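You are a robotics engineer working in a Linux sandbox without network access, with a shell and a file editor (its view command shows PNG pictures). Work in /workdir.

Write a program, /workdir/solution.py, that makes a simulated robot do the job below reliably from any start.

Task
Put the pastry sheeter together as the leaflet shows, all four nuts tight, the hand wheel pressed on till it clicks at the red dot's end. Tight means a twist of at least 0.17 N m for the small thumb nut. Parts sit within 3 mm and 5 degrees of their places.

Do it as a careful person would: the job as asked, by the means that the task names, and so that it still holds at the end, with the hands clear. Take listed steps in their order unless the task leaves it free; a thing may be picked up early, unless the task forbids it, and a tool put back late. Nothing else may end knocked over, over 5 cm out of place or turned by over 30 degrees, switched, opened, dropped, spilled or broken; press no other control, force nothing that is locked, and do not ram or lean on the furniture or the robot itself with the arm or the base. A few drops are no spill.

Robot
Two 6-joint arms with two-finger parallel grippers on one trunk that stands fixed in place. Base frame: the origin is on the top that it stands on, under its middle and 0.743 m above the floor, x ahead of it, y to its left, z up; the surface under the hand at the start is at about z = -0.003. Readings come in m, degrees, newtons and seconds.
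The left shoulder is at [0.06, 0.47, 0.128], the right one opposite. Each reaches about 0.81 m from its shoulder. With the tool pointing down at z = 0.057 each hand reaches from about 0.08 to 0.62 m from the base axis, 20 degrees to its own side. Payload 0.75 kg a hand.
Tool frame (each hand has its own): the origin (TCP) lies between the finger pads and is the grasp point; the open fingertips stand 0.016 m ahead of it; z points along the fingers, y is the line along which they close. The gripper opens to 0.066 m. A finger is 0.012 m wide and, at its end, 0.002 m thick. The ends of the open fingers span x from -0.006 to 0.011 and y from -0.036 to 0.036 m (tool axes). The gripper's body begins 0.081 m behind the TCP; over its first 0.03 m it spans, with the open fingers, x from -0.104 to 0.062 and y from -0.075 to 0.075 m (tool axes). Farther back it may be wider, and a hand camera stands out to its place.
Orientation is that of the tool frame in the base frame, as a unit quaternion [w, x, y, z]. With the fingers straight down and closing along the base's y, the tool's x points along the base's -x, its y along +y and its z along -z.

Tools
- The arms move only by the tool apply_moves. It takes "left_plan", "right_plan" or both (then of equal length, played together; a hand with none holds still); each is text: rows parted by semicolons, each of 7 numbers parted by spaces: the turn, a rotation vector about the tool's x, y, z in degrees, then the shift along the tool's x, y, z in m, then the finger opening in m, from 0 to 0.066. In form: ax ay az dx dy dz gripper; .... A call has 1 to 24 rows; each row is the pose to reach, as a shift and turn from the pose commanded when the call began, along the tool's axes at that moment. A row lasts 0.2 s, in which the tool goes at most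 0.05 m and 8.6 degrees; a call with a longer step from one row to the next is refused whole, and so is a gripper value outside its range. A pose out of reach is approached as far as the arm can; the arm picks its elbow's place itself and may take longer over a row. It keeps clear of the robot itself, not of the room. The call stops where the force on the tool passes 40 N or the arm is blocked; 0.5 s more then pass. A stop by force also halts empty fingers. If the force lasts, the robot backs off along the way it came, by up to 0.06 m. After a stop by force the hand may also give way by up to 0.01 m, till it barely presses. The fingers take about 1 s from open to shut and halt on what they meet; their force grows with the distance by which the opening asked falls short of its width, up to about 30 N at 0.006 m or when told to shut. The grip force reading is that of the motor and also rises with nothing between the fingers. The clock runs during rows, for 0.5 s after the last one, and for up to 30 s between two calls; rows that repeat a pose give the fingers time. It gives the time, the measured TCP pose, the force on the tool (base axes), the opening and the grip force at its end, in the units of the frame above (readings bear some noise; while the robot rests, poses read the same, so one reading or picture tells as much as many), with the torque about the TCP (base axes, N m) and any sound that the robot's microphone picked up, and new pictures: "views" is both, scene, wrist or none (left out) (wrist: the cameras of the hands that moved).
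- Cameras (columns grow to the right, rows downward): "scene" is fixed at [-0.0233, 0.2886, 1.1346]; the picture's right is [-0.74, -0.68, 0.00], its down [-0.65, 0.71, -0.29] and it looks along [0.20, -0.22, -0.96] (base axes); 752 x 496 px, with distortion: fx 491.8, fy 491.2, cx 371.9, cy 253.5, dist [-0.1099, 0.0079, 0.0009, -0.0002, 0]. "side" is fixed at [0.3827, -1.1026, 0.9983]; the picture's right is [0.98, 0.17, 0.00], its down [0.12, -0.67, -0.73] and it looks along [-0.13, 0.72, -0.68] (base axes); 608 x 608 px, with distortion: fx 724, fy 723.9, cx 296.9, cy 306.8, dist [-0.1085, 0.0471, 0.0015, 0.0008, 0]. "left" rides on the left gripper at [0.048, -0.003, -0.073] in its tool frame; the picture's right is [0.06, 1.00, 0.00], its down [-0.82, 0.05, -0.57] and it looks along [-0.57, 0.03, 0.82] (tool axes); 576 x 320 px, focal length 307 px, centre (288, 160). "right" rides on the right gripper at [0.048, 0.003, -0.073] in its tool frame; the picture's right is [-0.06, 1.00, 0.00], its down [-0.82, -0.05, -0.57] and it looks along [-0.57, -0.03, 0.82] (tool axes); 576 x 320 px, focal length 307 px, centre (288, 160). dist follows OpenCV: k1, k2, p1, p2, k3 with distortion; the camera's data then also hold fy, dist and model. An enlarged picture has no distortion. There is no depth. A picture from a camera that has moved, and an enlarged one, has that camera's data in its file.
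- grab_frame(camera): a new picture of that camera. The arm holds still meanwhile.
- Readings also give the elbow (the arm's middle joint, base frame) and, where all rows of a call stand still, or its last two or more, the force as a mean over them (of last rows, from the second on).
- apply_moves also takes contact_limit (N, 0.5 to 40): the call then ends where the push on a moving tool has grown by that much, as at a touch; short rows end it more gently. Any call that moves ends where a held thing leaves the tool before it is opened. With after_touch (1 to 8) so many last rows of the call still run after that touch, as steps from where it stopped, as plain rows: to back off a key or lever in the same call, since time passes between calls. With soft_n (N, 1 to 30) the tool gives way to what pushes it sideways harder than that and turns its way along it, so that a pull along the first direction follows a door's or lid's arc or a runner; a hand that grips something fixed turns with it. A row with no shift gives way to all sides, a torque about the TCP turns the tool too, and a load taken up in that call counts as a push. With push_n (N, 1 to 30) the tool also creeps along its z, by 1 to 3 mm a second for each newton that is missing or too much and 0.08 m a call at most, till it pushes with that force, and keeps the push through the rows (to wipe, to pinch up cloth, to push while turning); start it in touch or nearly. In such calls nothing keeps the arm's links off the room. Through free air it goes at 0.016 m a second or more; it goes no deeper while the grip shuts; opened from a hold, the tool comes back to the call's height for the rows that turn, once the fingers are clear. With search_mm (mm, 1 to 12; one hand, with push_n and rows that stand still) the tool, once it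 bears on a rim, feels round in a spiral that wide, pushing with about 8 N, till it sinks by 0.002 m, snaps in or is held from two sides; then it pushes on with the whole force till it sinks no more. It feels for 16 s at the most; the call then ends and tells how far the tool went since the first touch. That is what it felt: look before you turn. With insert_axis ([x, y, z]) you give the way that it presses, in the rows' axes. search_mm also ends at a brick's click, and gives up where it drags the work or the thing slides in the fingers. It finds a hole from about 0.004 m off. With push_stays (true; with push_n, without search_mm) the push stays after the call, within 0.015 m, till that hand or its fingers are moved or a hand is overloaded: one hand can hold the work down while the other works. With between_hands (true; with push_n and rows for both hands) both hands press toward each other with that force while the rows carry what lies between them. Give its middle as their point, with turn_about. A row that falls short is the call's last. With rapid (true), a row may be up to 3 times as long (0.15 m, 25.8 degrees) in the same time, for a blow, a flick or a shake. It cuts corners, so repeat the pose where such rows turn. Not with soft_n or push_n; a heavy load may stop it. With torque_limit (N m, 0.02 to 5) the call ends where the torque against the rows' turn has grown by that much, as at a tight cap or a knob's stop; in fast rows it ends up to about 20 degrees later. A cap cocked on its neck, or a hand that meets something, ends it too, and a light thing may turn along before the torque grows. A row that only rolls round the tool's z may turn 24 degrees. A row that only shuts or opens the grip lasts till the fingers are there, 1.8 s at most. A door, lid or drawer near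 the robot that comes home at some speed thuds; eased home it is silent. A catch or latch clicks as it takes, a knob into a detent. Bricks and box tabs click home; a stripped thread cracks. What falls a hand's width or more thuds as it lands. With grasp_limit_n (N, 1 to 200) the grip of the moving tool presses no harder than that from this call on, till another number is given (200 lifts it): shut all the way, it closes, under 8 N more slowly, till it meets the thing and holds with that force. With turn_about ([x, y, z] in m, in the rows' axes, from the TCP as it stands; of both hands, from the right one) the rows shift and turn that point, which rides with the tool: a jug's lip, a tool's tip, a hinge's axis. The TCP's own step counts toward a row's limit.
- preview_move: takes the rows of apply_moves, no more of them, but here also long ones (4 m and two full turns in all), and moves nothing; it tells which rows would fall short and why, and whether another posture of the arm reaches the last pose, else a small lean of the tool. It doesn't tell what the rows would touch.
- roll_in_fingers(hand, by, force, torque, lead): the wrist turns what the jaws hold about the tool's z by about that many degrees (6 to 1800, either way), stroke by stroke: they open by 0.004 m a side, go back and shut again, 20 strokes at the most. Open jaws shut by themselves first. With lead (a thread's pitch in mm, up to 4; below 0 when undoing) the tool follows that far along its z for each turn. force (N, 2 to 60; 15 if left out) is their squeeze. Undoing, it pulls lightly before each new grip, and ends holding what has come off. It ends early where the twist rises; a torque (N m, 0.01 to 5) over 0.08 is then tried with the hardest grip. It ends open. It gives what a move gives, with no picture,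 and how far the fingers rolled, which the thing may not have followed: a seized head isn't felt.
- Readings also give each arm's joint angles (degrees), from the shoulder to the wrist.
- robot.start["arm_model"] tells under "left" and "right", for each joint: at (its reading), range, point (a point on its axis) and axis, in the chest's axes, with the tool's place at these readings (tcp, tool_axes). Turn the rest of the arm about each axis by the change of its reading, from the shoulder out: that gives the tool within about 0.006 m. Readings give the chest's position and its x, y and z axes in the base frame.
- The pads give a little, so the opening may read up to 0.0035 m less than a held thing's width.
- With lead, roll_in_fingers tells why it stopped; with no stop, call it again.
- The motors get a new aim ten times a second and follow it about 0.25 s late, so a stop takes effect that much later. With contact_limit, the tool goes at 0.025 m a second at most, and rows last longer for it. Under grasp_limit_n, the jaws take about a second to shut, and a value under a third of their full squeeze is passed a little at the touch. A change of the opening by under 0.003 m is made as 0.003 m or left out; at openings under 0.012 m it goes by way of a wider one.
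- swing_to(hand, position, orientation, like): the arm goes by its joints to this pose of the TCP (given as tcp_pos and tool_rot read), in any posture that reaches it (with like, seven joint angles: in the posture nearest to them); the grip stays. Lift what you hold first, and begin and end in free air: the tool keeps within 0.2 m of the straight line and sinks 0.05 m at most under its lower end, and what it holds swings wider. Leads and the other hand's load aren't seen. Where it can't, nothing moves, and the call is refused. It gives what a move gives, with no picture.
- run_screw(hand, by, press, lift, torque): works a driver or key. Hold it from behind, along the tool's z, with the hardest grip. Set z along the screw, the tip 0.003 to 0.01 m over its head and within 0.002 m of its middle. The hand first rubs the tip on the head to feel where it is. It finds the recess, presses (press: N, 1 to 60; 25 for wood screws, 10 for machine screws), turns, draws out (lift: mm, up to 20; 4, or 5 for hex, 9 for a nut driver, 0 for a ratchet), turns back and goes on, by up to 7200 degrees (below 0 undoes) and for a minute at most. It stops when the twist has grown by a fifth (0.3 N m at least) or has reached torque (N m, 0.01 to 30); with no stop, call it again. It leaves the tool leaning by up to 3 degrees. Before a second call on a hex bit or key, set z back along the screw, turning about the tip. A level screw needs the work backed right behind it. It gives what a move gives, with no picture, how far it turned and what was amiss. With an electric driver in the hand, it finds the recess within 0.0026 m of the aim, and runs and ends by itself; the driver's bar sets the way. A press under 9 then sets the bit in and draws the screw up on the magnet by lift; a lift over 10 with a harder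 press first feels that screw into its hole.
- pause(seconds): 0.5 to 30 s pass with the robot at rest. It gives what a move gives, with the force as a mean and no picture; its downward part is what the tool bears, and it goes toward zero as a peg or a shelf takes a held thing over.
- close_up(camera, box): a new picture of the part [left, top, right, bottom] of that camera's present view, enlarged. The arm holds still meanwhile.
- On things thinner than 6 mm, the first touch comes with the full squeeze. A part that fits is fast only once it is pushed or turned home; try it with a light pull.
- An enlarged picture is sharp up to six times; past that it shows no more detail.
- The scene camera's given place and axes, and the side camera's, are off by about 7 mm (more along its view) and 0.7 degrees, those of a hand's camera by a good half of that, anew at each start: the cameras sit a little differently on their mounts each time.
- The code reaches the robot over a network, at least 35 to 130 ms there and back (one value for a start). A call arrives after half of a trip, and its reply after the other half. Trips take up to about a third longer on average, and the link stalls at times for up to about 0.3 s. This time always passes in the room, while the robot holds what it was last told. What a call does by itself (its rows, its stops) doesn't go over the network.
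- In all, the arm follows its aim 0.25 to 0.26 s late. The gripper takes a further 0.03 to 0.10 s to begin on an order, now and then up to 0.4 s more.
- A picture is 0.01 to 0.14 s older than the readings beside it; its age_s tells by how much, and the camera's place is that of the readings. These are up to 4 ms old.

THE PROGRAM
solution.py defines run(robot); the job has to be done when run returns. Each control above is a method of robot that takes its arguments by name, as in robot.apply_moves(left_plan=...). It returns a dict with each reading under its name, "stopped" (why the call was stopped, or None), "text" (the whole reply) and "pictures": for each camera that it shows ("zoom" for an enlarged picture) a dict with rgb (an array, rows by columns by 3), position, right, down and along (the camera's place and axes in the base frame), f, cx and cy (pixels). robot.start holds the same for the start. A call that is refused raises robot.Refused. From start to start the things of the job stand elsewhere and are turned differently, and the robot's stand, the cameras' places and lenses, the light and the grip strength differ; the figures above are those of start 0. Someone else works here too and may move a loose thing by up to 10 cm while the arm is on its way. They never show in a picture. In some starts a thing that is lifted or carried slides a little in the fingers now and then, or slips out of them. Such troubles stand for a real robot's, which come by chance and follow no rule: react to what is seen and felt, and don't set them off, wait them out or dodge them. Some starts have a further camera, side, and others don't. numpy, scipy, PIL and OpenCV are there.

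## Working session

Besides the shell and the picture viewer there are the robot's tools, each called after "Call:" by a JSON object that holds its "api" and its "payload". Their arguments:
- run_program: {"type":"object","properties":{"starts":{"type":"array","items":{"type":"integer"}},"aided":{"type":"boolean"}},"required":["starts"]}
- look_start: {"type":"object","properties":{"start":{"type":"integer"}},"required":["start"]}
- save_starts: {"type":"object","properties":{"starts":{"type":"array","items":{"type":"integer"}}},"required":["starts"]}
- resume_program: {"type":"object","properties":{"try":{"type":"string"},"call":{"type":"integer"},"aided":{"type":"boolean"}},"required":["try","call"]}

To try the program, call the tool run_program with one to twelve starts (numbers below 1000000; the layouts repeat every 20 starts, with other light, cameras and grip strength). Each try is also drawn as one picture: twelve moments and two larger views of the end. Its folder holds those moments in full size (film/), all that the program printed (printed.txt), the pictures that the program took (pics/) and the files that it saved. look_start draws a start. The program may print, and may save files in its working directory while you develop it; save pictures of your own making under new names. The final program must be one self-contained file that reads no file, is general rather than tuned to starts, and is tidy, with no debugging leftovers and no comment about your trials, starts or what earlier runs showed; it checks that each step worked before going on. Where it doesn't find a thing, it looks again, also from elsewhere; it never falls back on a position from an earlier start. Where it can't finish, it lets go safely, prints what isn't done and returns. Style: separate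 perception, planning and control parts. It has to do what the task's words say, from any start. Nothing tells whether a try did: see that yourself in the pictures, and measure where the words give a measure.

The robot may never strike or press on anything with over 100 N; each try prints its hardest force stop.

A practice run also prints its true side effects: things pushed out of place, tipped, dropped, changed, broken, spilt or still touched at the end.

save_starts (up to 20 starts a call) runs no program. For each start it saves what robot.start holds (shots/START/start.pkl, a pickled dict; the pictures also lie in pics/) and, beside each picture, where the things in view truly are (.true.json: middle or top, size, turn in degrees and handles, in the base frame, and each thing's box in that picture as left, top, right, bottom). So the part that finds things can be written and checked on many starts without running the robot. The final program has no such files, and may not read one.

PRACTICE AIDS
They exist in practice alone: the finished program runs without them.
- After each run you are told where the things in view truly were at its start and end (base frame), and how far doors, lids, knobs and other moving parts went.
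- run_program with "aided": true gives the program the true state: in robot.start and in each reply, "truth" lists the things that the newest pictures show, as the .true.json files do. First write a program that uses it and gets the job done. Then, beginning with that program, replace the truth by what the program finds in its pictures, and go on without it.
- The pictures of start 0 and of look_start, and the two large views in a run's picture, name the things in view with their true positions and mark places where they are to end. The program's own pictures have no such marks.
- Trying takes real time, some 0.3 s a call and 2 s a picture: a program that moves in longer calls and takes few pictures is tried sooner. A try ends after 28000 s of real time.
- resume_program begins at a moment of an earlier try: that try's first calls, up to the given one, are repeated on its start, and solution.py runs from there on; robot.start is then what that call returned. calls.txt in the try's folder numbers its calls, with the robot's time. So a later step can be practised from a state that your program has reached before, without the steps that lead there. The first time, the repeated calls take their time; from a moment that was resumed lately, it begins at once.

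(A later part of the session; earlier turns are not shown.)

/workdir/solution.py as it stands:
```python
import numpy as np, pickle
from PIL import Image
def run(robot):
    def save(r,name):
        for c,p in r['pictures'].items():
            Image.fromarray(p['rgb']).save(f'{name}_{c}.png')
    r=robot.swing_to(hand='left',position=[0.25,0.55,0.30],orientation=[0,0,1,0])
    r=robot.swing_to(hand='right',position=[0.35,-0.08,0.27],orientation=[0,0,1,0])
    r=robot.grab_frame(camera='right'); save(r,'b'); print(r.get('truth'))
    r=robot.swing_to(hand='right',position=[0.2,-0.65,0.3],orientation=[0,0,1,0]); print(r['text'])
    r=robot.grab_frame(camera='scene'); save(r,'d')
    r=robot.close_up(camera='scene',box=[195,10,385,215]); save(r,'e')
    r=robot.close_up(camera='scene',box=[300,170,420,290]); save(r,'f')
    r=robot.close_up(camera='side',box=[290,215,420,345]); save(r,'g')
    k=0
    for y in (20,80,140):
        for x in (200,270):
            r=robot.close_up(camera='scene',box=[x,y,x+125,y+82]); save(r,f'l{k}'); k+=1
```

View /workdir/dev/sc0.png

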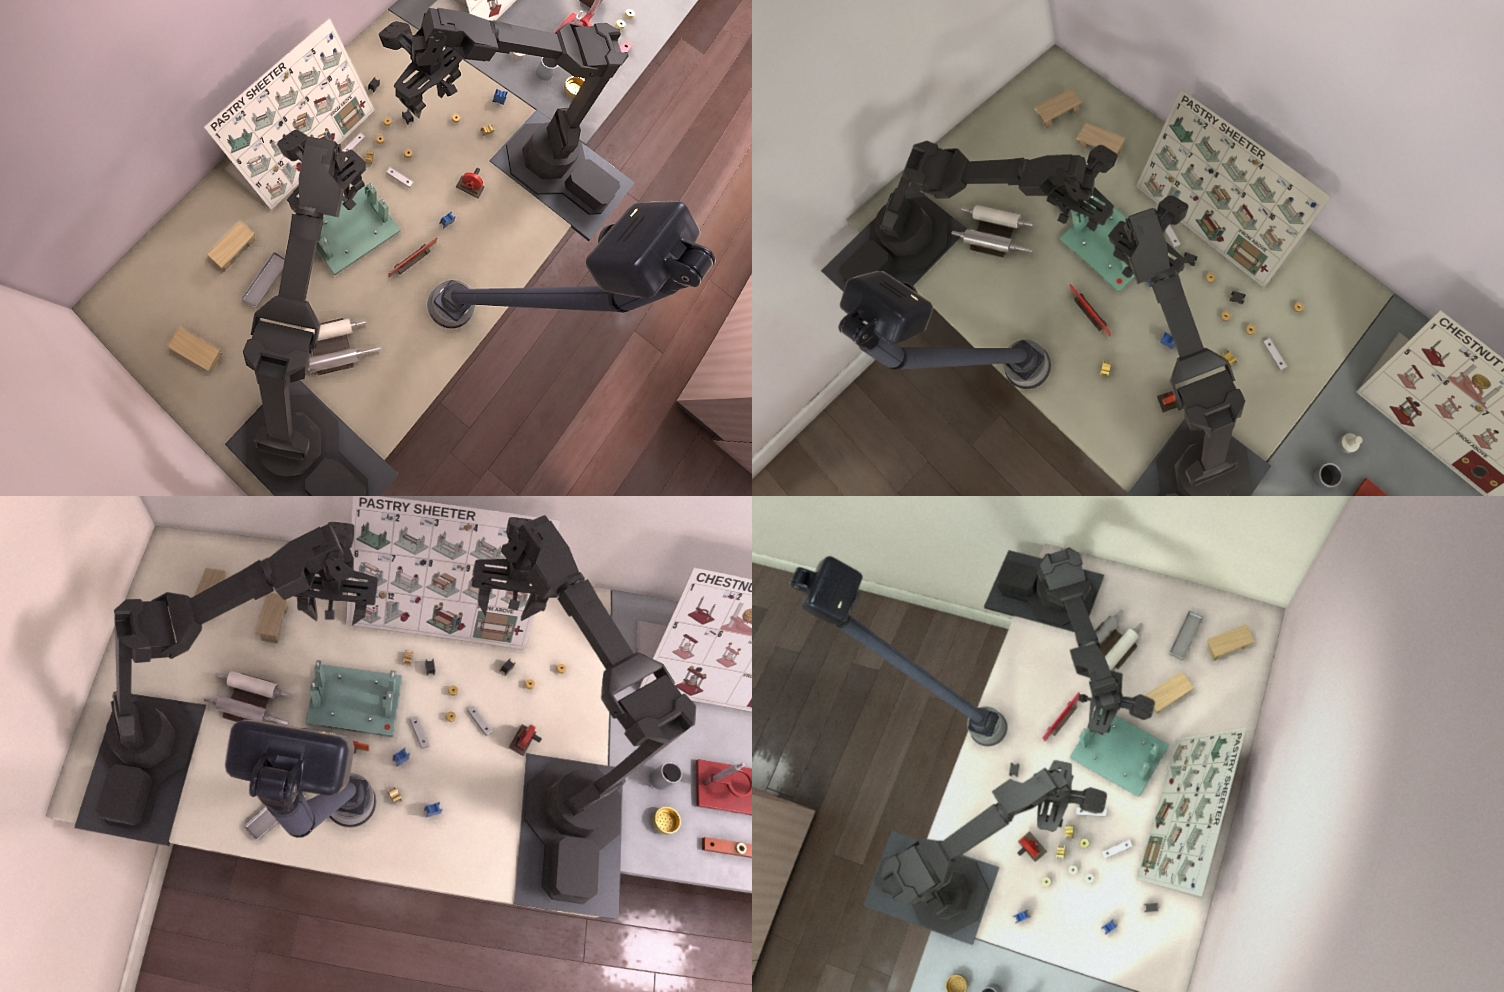

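View /workdir/dev/sc1.png

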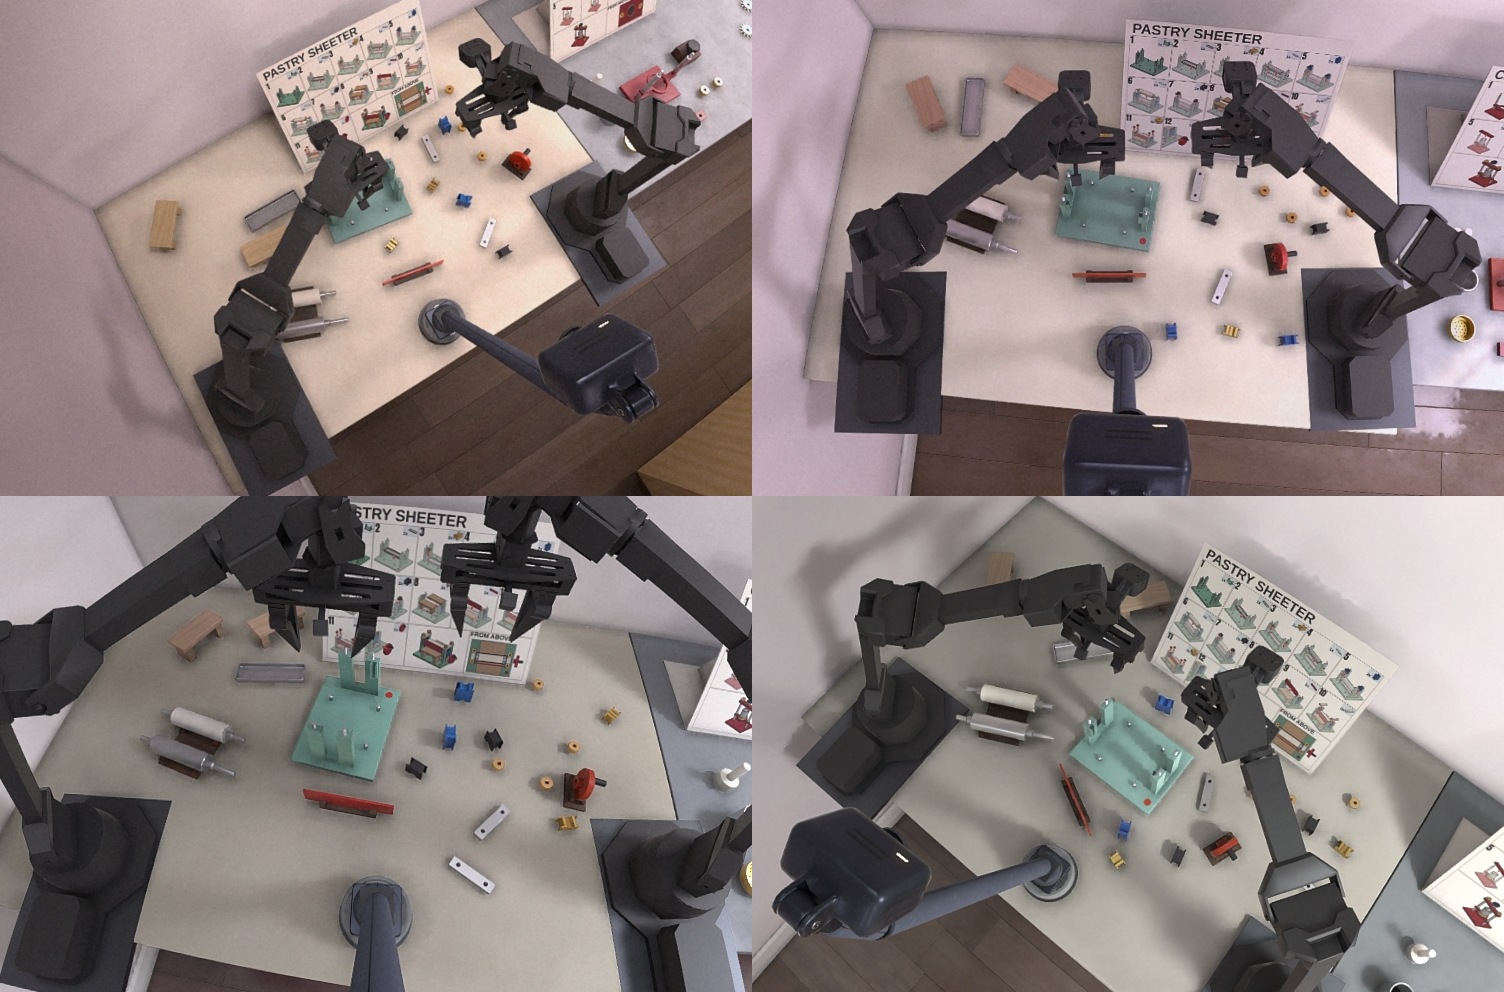

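View /workdir/dev/sc2.png

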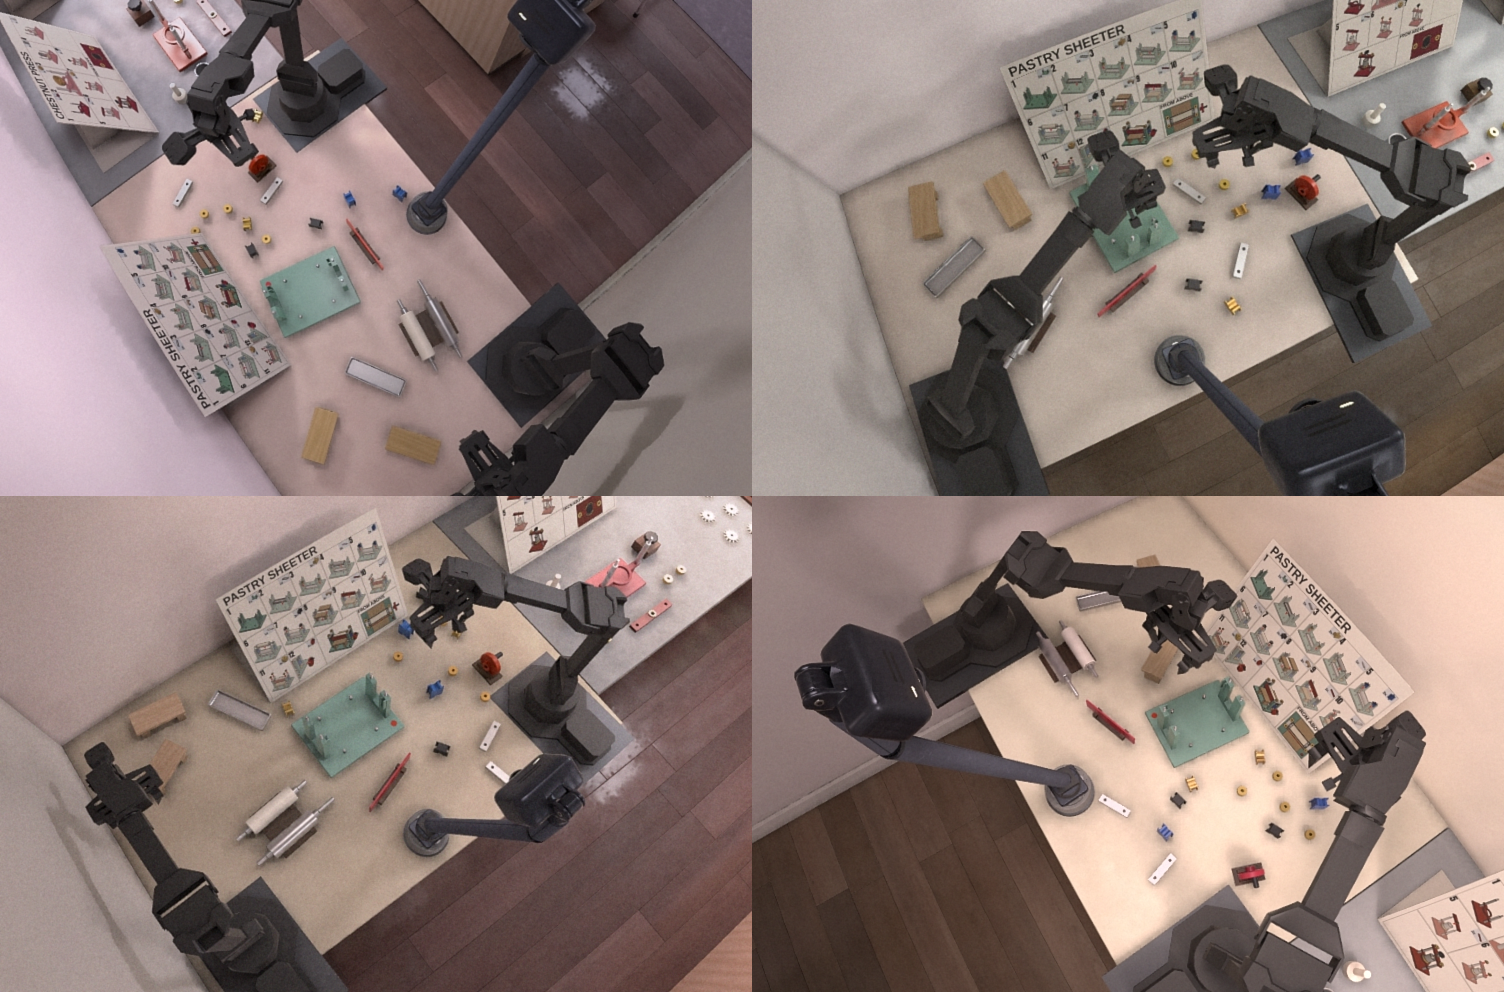

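View /workdir/dev/sc3.png

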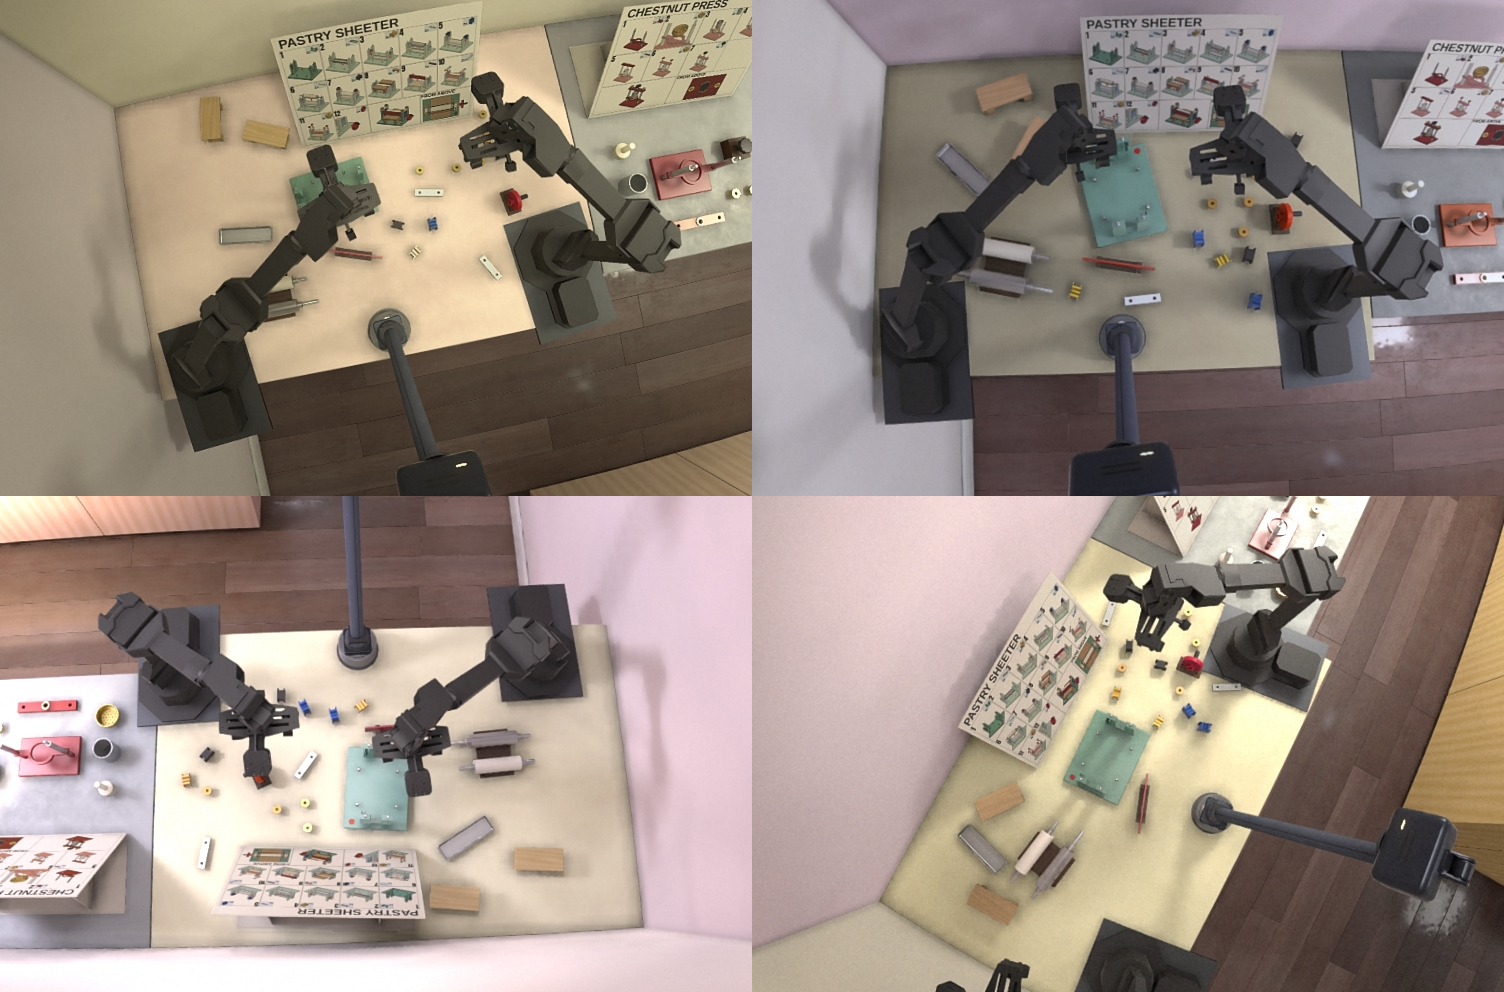

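View /workdir/dev/sc4.png

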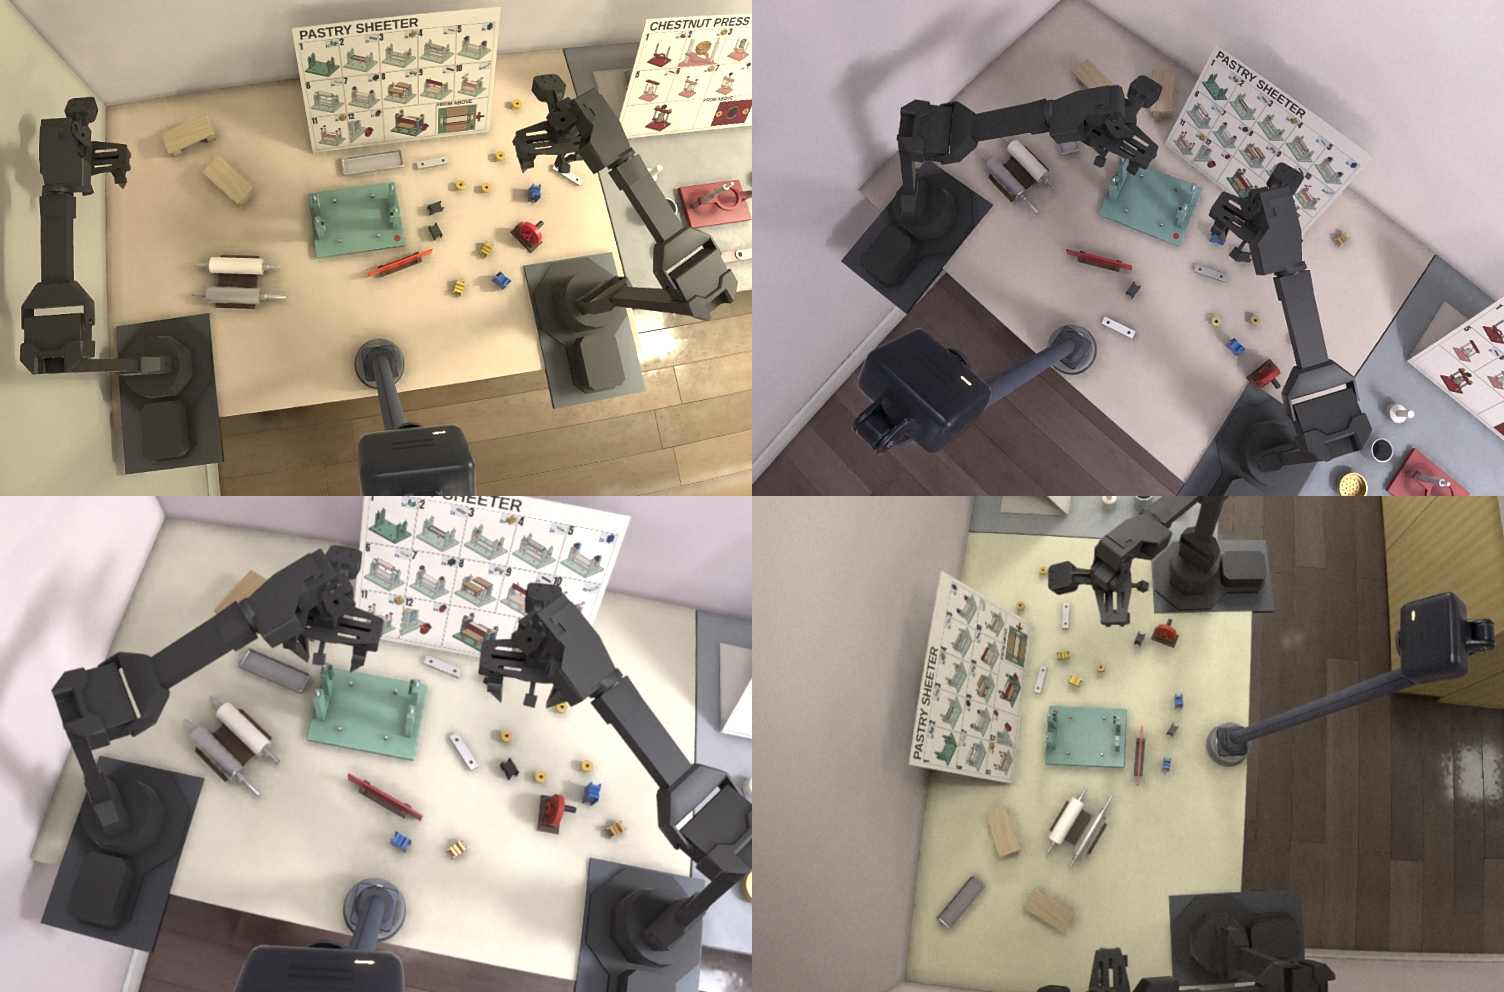

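```bash
cd /workdir; cat > dev/kin.py <<'EOF'
import numpy as np
from scipy.spatial.transform import Rotation as Rot
def q2R(q): return Rot.from_quat([q[1],q[2],q[3],q[0]]).as_matrix()
def R2q(R):
    q=Rot.from_matrix(R).as_quat(); return [float(q[3]),float(q[0]),float(q[1]),float(q[2])]
def rot(axis,deg): return Rot.from_rotvec(np.radians(deg)*np.asarray(axis,float)).as_matrix()
def unit(v): v=np.asarray(v,float); return v/np.linalg.norm(v)
def pose(R,p):
    T=np.eye(4); T[:3,:3]=R; T[:3,3]=p; return T
def cam_pose(p): return pose(np.column_stack([p['right'],p['down'],p['along']]),p['position'])
def tcp(r,h): return pose(q2R(r[h+'_tool_rot']),r[h+'_tcp_pos'])
def ik(hand,T):
    s=1 if hand=='right' else -1
    sh=np.array([0.06,-0.47*s,0.128])
    w=T[:3,3]-0.1998*T[:3,2]-sh
    az=np.arctan2(w[1],w[0]); r=np.hypot(w[0],w[1]); d=np.hypot(r,w[2])
    a,b=0.30585,0.30
    if d>a+b-0.002 or d<0.05: return []
    up=np.arctan2(r,w[2])-np.arccos((a*a+d*d-b*b)/(2*a*d))
    fo=np.arctan2(r,w[2])+np.arccos((b*b+d*d-a*a)/(2*b*d))
    q2=np.degrees(up)-11.23; q4=np.degrees(fo)-q2
    M=(rot([0,0,1],np.degrees(az))@rot([0,1,0],np.degrees(fo))).T@T[:3,:3]
    e=Rot.from_matrix(M).as_euler('ZYZ',degrees=True)
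    out=[]
    wrap=lambda x:(x+180)%360-180
    for q5,q6,q7 in (e,(wrap(e[0]+180),-e[1],wrap(e[2]+180))):
        q=np.array([s*np.degrees(az),q2,0,q4,s*q5,q6,s*q7])
        lo=np.array([-175,-104,0,2,-175,-105,-175]);hi=np.array([175,70,0,178,175,126,175])
        if (q>=lo).all() and (q<=hi).all(): out.append(q)
    return out
EOF
python3 -c "
import sys; sys.path.insert(0,'dev')
from kin import *
import pickle
np.set_printoptions(precision=4,suppress=True)
for s in (0,1,2):
  d=pickle.load(open(f'shots/{s}/start.pkl','rb'))
  for h in ('left','right'):
    print(ik(h,tcp(d,h)),d[h+'_joint angles'])
    print(np.linalg.inv(tcp(d,h))@cam_pose(d['pictures'][h]))
"
cat dev/kin.py > solution.py; cat >> solution.py <<'EOF'
from PIL import Image
import pickle
def run(robot):
    d=robot.start
    X={h:np.linalg.inv(tcp(d,h))@cam_pose(d['pictures'][h]) for h in ('left','right')}
    def save(r,name):
        for c,p in r['pictures'].items():
            Image.fromarray(p['rgb']).save(f'{name}.png')
    def look(h,eye,target,down):
        z=unit(np.subtract(target,eye)); x=unit(np.cross(down,z)); y=np.cross(z,x)
        T=pose(np.column_stack([x,y,z]),eye)@np.linalg.inv(X[h])
        q=ik(h,T); print(q,T[:3,3])
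        robot.swing_to(hand=h,position=list(map(float,T[:3,3])),orientation=R2q(T[:3,:3]))
    robot.swing_to(hand='left',position=[0.25,0.47,0.30],orientation=[0,0,1,0])
    k=0
    for y in (0.05,-0.07,-0.19):
        for z,x in ((0.17,0.58),(0.07,0.53)):
            try:
                look('right',[x-0.2,y,z+0.17],[x,y,z],[0,0,1])
            except robot.Refused as e: print(e); continue
            save(robot.grab_frame(camera='right'),f'v{k}')
            for j,yy in enumerate((20,110,200)):
                save(robot.close_up(camera='right',box=[180,yy,396,yy+120]),f'v{k}_{j}')
            k+=1
EOF
```

```text
[array([ 61.4299,  25.16  ,   0.    ,  47.1738,  -0.0528, 108.9464,
        60.9549])] [61.4, 25.1, 0.0, 47.2, 0.0, 108.9, 60.9]
[[ 0.0595 -0.8173 -0.5732  0.0467]
 [ 0.9983  0.0488  0.0341 -0.0024]
 [ 0.     -0.5742  0.8187 -0.0747]
 [ 0.      0.      0.      1.    ]]
[array([ 49.2988,   1.5858,   0.    ,  72.0909,  -0.0703, 107.6281,
        49.0491])] [49.3, 1.6, 0.0, 72.1, 0.0, 107.7, 49.0]
[[-0.0595 -0.8173 -0.5733  0.0481]
 [ 0.9982 -0.0488 -0.034   0.0021]
 [-0.0002 -0.5742  0.8187 -0.0725]
 [ 0.      0.      0.      1.    ]]
[array([ 61.5598,  26.8031,   0.    ,  44.3862,  -0.    , 110.2465,
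        61.216 ])] [61.5, 26.6, 0.0, 44.7, 0.1, 110.0, 61.2]
[[ 0.0598 -0.8166 -0.574   0.0469]
 [ 0.9981  0.0512  0.0312 -0.0018]
 [ 0.0037 -0.5748  0.8182 -0.0748]
 [ 0.      0.      0.      1.    ]]
[array([ 59.861 ,   9.5567,   0.    ,  65.1326,  -0.0282, 106.4901,
        59.3949])] [59.9, 9.6, 0.0, 65.1, 0.0, 106.5, 59.4]
[[-0.0601 -0.8172 -0.5732  0.0484]
 [ 0.9983 -0.048  -0.0364  0.0022]
 [ 0.0023 -0.5744  0.8186 -0.0722]
 [ 0.      0.      0.      1.    ]]
[array([ 61.2444,  23.3316,   0.    ,  50.4947,  -0.0098, 107.6094,
        60.7832])] [61.2, 23.3, 0.0, 50.6, 0.0, 107.5, 60.8]
[[ 0.0605 -0.8164 -0.5743  0.0477]
 [ 0.9982  0.05    0.0341 -0.0018]
 [ 0.0009 -0.5754  0.8179 -0.0739]
 [ 0.      0.      0.      1.    ]]
[array([39.1358,  2.1298,  0.    , 80.3078, -0.0478, 98.7795, 38.7853])] [39.2, 2.1, 0.0, 80.4, 0.0, 98.8, 38.9]
[[-0.0614 -0.8162 -0.5745  0.0478]
 [ 0.9982 -0.05   -0.0356  0.0022]
 [ 0.0003 -0.5756  0.8178 -0.0712]
 [ 0.      0.      0.      1.    ]]
```

Call:
{"api": "run_program", "payload": {"starts": [0]}}

```text
start 0: the program ran to its end; ended at 8 s after 19 calls; force stops 0; side effects: none; picture: runs/004_start0/film.png
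truly, at the start (base frame, m): sheeter frame middle [0.304, 0.019, 0.057], turned 77.0 degrees; flour pan middle [0.368, 0.251, 0.003], turned 101.0 degrees; brass bearing middle [0.403, -0.157, 0.005], turned -148.0 degrees; brass bearing middle [0.226, -0.429, 0.005], turned -28.0 degrees; blue gap block middle [0.141, -0.154, 0.015], turned 168.0 degrees; blue gap block middle [0.263, -0.53, 0.015], turned 116.0 degrees; black bearing middle [0.543, -0.331, 0.008], turned 10.0 degrees; black bearing middle [0.407, -0.314, 0.008], turned 71.0 degrees; steel drive roller middle [0.111, 0.271, 0.019], turned -34.0 degrees; white upper roller middle [0.171, 0.242, 0.019], turned 146.0 degrees; clamp bar middle [0.307, -0.167, 0.002], turned -83.0 degrees; feed board middle [0.48, 0.247, 0.02], turned 91.0 degrees; clamp bar middle [0.461, -0.159, 0.002], turned -179.0 degrees; feed board middle [0.362, 0.475, 0.02], turned -165.0 degrees; finger guard middle [0.141, -0.023, 0.019], turned -101.0 degrees; small thumb nut middle [0.335, -0.232, 0.004], turned -125.0 degrees
truly, at the end (base frame, m): sheeter frame middle [0.304, 0.019, 0.057], turned 77.0 degrees; flour pan middle [0.368, 0.251, 0.003], turned 101.0 degrees; brass bearing middle [0.403, -0.157, 0.005], turned -148.0 degrees; brass bearing middle [0.226, -0.429, 0.005], turned -28.0 degrees; blue gap block middle [0.141, -0.154, 0.015], turned 168.0 degrees; blue gap block middle [0.263, -0.53, 0.015], turned 116.0 degrees; black bearing middle [0.543, -0.331, 0.008], turned 10.0 degrees; black bearing middle [0.407, -0.314, 0.008], turned 71.0 degrees; steel drive roller middle [0.111, 0.271, 0.019], turned -34.0 degrees; white upper roller middle [0.171, 0.242, 0.019], turned 146.0 degrees; clamp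 bar middle [0.307, -0.167, 0.002], turned -83.0 degrees; feed board middle [0.48, 0.247, 0.02], turned 91.0 degrees; clamp bar middle [0.461, -0.159, 0.002], turned -179.0 degrees; feed board middle [0.362, 0.475, 0.02], turned -165.0 degrees; finger guard middle [0.141, -0.023, 0.019], turned -101.0 degrees; small thumb nut middle [0.335, -0.232, 0.004], turned -125.0 degrees
[] [0.44485038 0.05076835 0.28198218]
it found no way there; nothing moved
[] [0.39485038 0.05076835 0.18198218]
it found no way there; nothing moved
[] [ 0.44485038 -0.06923165  0.28198218]
it found no way there; nothing moved
[array([ 54.63054181,  27.57502869,   0.        ,  60.70637011,
       -11.94205307,  83.30695161,  51.74248566]), array([  54.63054181,   27.57502869,    0.        ,   60.70637011,
        168.05794693,  -83.30695161, -128.25751434])] [ 0.39485038 -0.06923165  0.18198218]
[array([40.01169712, 17.59385688,  0.        , 57.06218517, -9.3521356 ,
       94.02317549, 35.01789355]), array([  40.01169712,   17.59385688,    0.        ,   57.06218517,
        170.6478644 ,  -94.02317549, -144.98210645])] [ 0.44485038 -0.18923165  0.28198218]
[array([ 44.62417344,   8.36035266,   0.        ,  89.4569874 ,
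       -10.73099138,  71.99508644,  43.62852514]), array([  44.62417344,    8.36035266,    0.        ,   89.4569874 ,
        169.26900862,  -71.99508644, -136.37147486])] [ 0.39485038 -0.18923165  0.18198218]
```

```bash
cd /workdir; cat > dev/mont.py <<'EOF'
import sys
from PIL import Image
def mont(files,out,cols=2,rot=0,scale=1.0):
    ims=[Image.open(f).convert('RGB') if isinstance(f,str) else Image.fromarray(f) for f in files]
    if rot: ims=[i.rotate(rot,expand=True) for i in ims]
    if scale!=1: ims=[i.resize((int(i.width*scale),int(i.height*scale)),Image.LANCZOS) for i in ims]
    w=max(i.width for i in ims);h=max(i.height for i in ims)
    W=Image.new('RGB',(w*cols,h*((len(ims)+cols-1)//cols)))
    for k,i in enumerate(ims): W.paste(i,((k%cols)*w,(k//cols)*h))
    W.save(out)
if __name__=='__main__':
    mont(sys.argv[5:],sys.argv[1],int(sys.argv[2]),int(sys.argv[3]),float(sys.argv[4]))
EOF
cd runs/004_start0; python3 ../../dev/mont.py ../../dev/m.png 2 180 1.2 v0.png v0_2.png v0_1.png v2_2.png v1_2.png v1_1.png
```

```text
(no output)
```

View /workdir/dev/m.png

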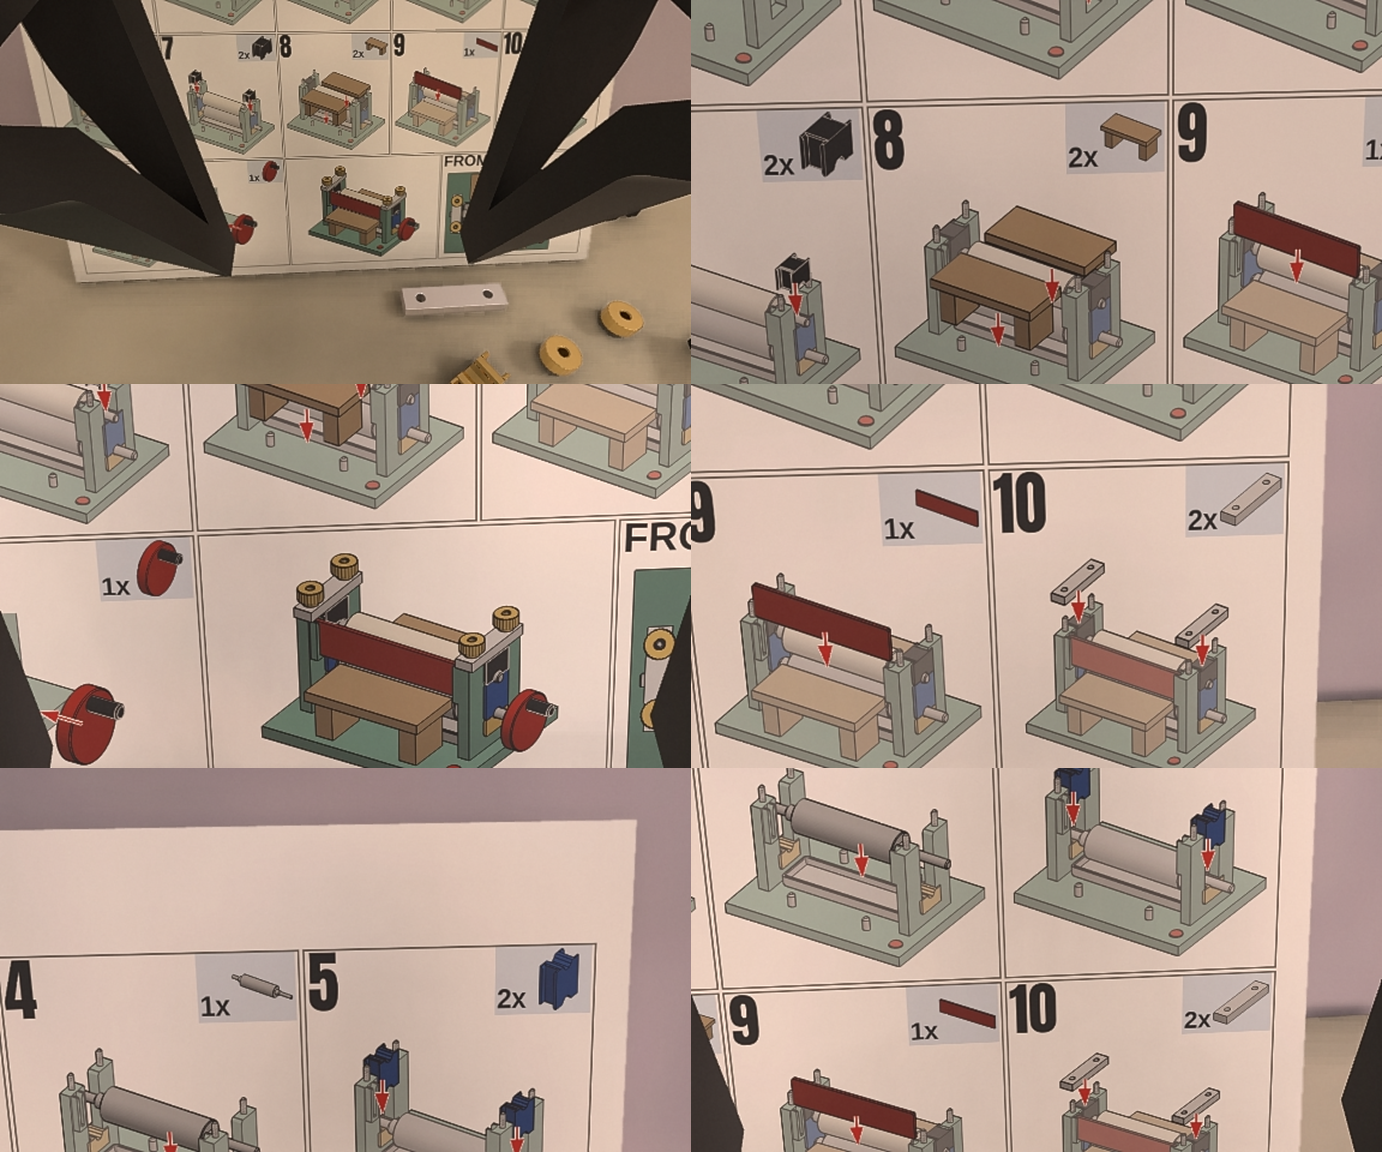

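```bash
cd /workdir; cat dev/kin.py > solution.py; cat >> solution.py <<'EOF'
from PIL import Image
import pickle, time
def run(robot):
    d=robot.start
    X={h:np.linalg.inv(tcp(d,h))@cam_pose(d['pictures'][h]) for h in ('left','right')}
    def save(r,name):
        for c,p in r['pictures'].items():
            Image.fromarray(p['rgb']).save(f'{name}.png'); pickle.dump(p,open(f'{name}.pkl','wb'))
            return p
    def look(h,eye,target,down=(0,0,1),lead=0):
        z=unit(np.subtract(target,eye)); x=unit(np.cross(down,z)); y=np.cross(z,x)
        T=pose(np.column_stack([x,y,z])@rot([1,0,0],-lead),eye)@np.linalg.inv(X[h])
        q=ik(h,T); print(np.round(q[:1]),T[:3,3].round(3))
        robot.swing_to(hand=h,position=list(map(float,T[:3,3])),orientation=R2q(T[:3,:3]))
    def zoom(h,p,c,size,name):
        v=np.linalg.inv(cam_pose(p))@np.r_[c,1]; u=p['cx']+p['f']*v[0]/v[2]; w=p['cy']+p['f']*v[1]/v[2]; s=p['f']*size/v[2]/2
        a=p['rgb'].shape[1]/p['rgb'].shape[0]
        save(robot.close_up(camera=h,box=[float(u-s*a),float(w-s),float(u+s*a),float(w+s)]),name)
    def view(h,name,c,az,el,dist,size,lead=10):
        e=np.array(c)+dist*np.array([np.cos(np.radians(el))*np.cos(np.radians(az)),np.cos(np.radians(el))*np.sin(np.radians(az)),np.sin(np.radians(el))])
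        try:
            look(h,e,c,lead=lead)
            p=save(robot.grab_frame(camera=h),name+'_w')
            zoom(h,p,c,size,name)
        except robot.Refused as e: print(name,e)
    robot.swing_to(hand='right',position=[0.3,-0.47,0.30],orientation=[0,0,1,0])
    view('left','leaf1',[0.58,0.0,0.17],150,30,0.33,0.12,0)
    view('left','leaf2',[0.55,0.07,0.08],150,40,0.3,0.16,0)
    view('left','frame1',[0.304,0.019,0.06],120,45,0.3,0.2)
    view('left','frame2',[0.304,0.019,0.06],167,60,0.26,0.2)
    view('left','pan',[0.368,0.251,0.0],150,50,0.25,0.1)
    view('left','board1',[0.48,0.247,0.02],170,35,0.25,0.1)
    view('left','board2',[0.48,0.247,0.02],95,30,0.25,0.1)
    view('left','roll1',[0.14,0.255,0.02],50,55,0.25,0.15)
    view('left','roll2',[0.14,0.255,0.02],110,75,0.25,0.2)
    robot.swing_to(hand='left',position=[0.3,0.47,0.30],orientation=[0,0,1,0])
    view('right','blue1',[0.263,-0.53,0.015],90,55,0.2,0.06)
    view('right','brass1',[0.226,-0.429,0.005],90,55,0.2,0.05)
    view('right','black1',[0.407,-0.314,0.008],-150,40,0.2,0.05)
    view('right','black2',[0.543,-0.331,0.008],-170,25,0.2,0.05,0)
    view('right','brass2',[0.403,-0.157,0.005],-148,35,0.2,0.05)
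    view('right','nut1',[0.335,-0.232,0.004],-140,45,0.2,0.05)
    view('right','bar1',[0.307,-0.167,0.002],-100,45,0.2,0.06)
    view('right','wheel1',[0.17,-0.27,0.03],-100,70,0.2,0.1)
    view('right','wheel2',[0.17,-0.27,0.03],-20,50,0.2,0.1)
    view('right','guard1',[0.141,-0.023,0.02],-60,45,0.25,0.12)
    view('right','frame3',[0.304,0.019,0.06],-103,45,0.3,0.2)
    view('right','leaf3',[0.53,-0.19,0.04],180,40,0.25,0.09,0)
    robot.swing_to(hand='right',position=[0.3,-0.6,0.30],orientation=[0,0,1,0])
    for cam in ('scene','side'):
        p=save(robot.grab_frame(camera=cam),cam)
        zoom(cam,p,[0.17,-0.28,0.03],0.2,cam+'_wheel')
        zoom(cam,p,[0.14,0.255,0.02],0.22,cam+'_roll')
        zoom(cam,p,[0.304,0.019,0.05],0.26,cam+'_frame')
EOF
cat > dev/sizes.py <<'EOF'
import json, numpy as np, collections
S=collections.defaultdict(list)
for s in range(20):
    th=json.load(open(f'shots/{s}/pics/000_scene.true.json'))['things']
    f=[t for t in th if 'frame' in t['name']][0]; k=sum(f['size'])/(0.21+0.16+0.129)
    for t in th: S[t['name']].append(np.r_[np.array(t['size'])/k,(t['foot_top_z'][0]-f['foot_top_z'][0])/k,(t['centre'][2]-f['foot_top_z'][0])/k])
for n,v in S.items(): print(n,(np.mean(v,0)*1000).round(2),(np.std(v,0)*1000).round(2))
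EOF
python3 dev/sizes.py
```

```text
sheeter frame [210.13 159.95 128.92   0.    64.51] [0.2  0.17 0.24 0.   0.35]
flour pan [147.98  46.01  12.97   0.     6.48] [0.23 0.28 0.21 0.   0.32]
brass bearing [19.16 34.19 17.91  0.    8.89] [0.26 0.23 0.3  0.   0.43]
blue gap block [19.16 34.19 38.87  0.   19.46] [0.26 0.23 0.31 0.   0.37]
black bearing [19.16 34.19 24.29  0.   12.11] [0.26 0.23 0.27 0.   0.38]
steel drive roller [ 36.16  36.16 215.96   4.72  23.88] [0.28 0.28 0.41 0.44 0.3 ]
white upper roller [ 36.16  36.16 196.05   4.72  23.92] [0.28 0.28 0.28 0.44 0.34]
clamp bar [18.01 77.94 10.    0.    5.07] [0.29 0.31 0.27 0.   0.37]
feed board [120.02  56.01  50.14   0.    24.93] [0.34 0.32 0.25 0.   0.32]
finger guard [156.02   4.03  35.2    6.08  23.63] [0.34 0.2  0.23 0.43 0.39]
small thumb nut [23.02 23.02 15.95  0.    8.03] [0.3  0.3  0.23 0.   0.4 ]
```

Call:
{"api": "run_program", "payload": {"starts": [0], "aided": true}}

```text
start 0: the program ran to its end; ended at 49 s after 74 calls; force stops 0; side effects: none; picture: runs/005_start0/film.png
truly, at the start (base frame, m): sheeter frame middle [0.304, 0.019, 0.057], turned 77.0 degrees; flour pan middle [0.368, 0.251, 0.003], turned 101.0 degrees; brass bearing middle [0.403, -0.157, 0.005], turned -148.0 degrees; brass bearing middle [0.226, -0.429, 0.005], turned -28.0 degrees; blue gap block middle [0.141, -0.154, 0.015], turned 168.0 degrees; blue gap block middle [0.263, -0.53, 0.015], turned 116.0 degrees; black bearing middle [0.543, -0.331, 0.008], turned 10.0 degrees; black bearing middle [0.407, -0.314, 0.008], turned 71.0 degrees; steel drive roller middle [0.111, 0.271, 0.019], turned -34.0 degrees; white upper roller middle [0.171, 0.242, 0.019], turned 146.0 degrees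; clamp bar middle [0.307, -0.167, 0.002], turned -83.0 degrees; feed board middle [0.48, 0.247, 0.02], turned 91.0 degrees; clamp bar middle [0.461, -0.159, 0.002], turned -179.0 degrees; feed board middle [0.362, 0.475, 0.02], turned -165.0 degrees; finger guard middle [0.141, -0.023, 0.019], turned -101.0 degrees; small thumb nut middle [0.335, -0.232, 0.004], turned -125.0 degrees
truly, at the end (base frame, m): sheeter frame middle [0.304, 0.019, 0.057], turned 77.0 degrees; flour pan middle [0.368, 0.251, 0.003], turned 101.0 degrees; brass bearing middle [0.403, -0.157, 0.005], turned -148.0 degrees; brass bearing middle [0.226, -0.429, 0.005], turned -28.0 degrees; blue gap block middle [0.141, -0.154, 0.015], turned 168.0 degrees; blue gap block middle [0.263, -0.53, 0.015], turned 116.0 degrees; black bearing middle [0.543, -0.331, 0.008], turned 10.0 degrees; black bearing middle [0.407, -0.314, 0.008], turned 71.0 degrees; steel drive roller middle [0.111, 0.271, 0.019], turned -34.0 degrees; white upper roller middle [0.171, 0.242, 0.019], turned 146.0 degrees; clamp bar middle [0.307, -0.167, 0.002], turned -83.0 degrees; feed board middle [0.48, 0.247, 0.02], turned 91.0 degrees; clamp bar middle [0.461, -0.159, 0.002], turned -179.0 degrees; feed board middle [0.362, 0.475, 0.02], turned -165.0 degrees; finger guard middle [0.141, -0.023, 0.019], turned -101.0 degrees; small thumb nut middle [0.335, -0.232, 0.004], turned -125.0 degrees
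[[51. 12.  0. 66. -9. 78. 17.]] [0.396 0.106 0.287]
[[44. 12.  0. 79. -4. 75. 11.]] [0.407 0.152 0.213]
[[ 63. -11.   0. 106.  -1.  65.  -0.]] [0.232 0.142 0.218]
[[71. 20.  0. 66. -4. 92. 54.]] [0.229 0.036 0.215]
frame2 -7.503605834912207 is not a number from 0 to 320
[[ 39. -21.   0. 131.  -3.  55.   7.]] [0.284 0.299 0.131]
[[ 43. -11.   0. 128. -25.  40.  46.]] [0.355 0.269 0.122]
[[  -4.   14.    0.  102.   38.   68. -108.]] [0.468 0.382 0.111]
[[ 38. -29.   0. 131.  10.  78. -97.]] [0.194 0.32  0.159]
[[ 70. -23.   0. 123.  -0.  90.  -4.]] [0.129 0.285 0.18 ]
roll2 -10.182377041808337 is not a number from 0 to 320
[[  8. -25.   0. 137. -11.  70.  99.]] [ 0.264 -0.475  0.116]
[[ 38. -23.   0. 137.  -8.  72. 128.]] [ 0.227 -0.374  0.106]
[[ 20. -18.   0. 140.   8.  33. -19.]] [ 0.338 -0.353  0.091]
[[ 20.   3.   0. 128. -15.  20.  20.]] [ 0.441 -0.348  0.054]
[[ 49.  -3.   0. 130. -20.  26.  29.]] [ 0.33  -0.202  0.081]
[[ 42. -18.   0. 138.  -1.  40.  -1.]] [ 0.28  -0.277  0.094]
[[ 37.  -8.   0. 128.  19.  46. -58.]] [ 0.294 -0.237  0.092]
[[ 61. -24.   0. 131.  -2.  78. -22.]] [ 0.165 -0.296  0.142]
[[  36.  -13.    0.  125.   13.   76. -131.]] [ 0.229 -0.292  0.126]
[[ 60.  -1.   0. 109.  19.  62. -71.]] [ 0.194 -0.116  0.145]
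[[ 55.  -3.   0.  97.   8.  67. -27.]] [ 0.271 -0.119  0.22 ]
[[ 44.  11.   0.  94. -11.  65.  44.]] [ 0.404 -0.189  0.143]
```

```bash
cd /workdir/runs/005_start0; python3 ../../dev/mont.py ../../dev/m.png 3 180 1 leaf1.png leaf2.png leaf3.png pan.png board1.png board2.png roll1.png blue1.png brass1.png black1.png black2.png brass2.png; python3 ../../dev/mont.py ../../dev/m2.png 3 180 1 nut1.png bar1.png wheel1.png wheel2.png guard1.png frame3.png frame1.png frame2_w.png roll2_w.png; python3 ../../dev/mont.py ../../dev/m3.png 2 0 1 scene_wheel.png side_wheel.png scene_roll.png side_roll.png
```

```text
(no output)
```

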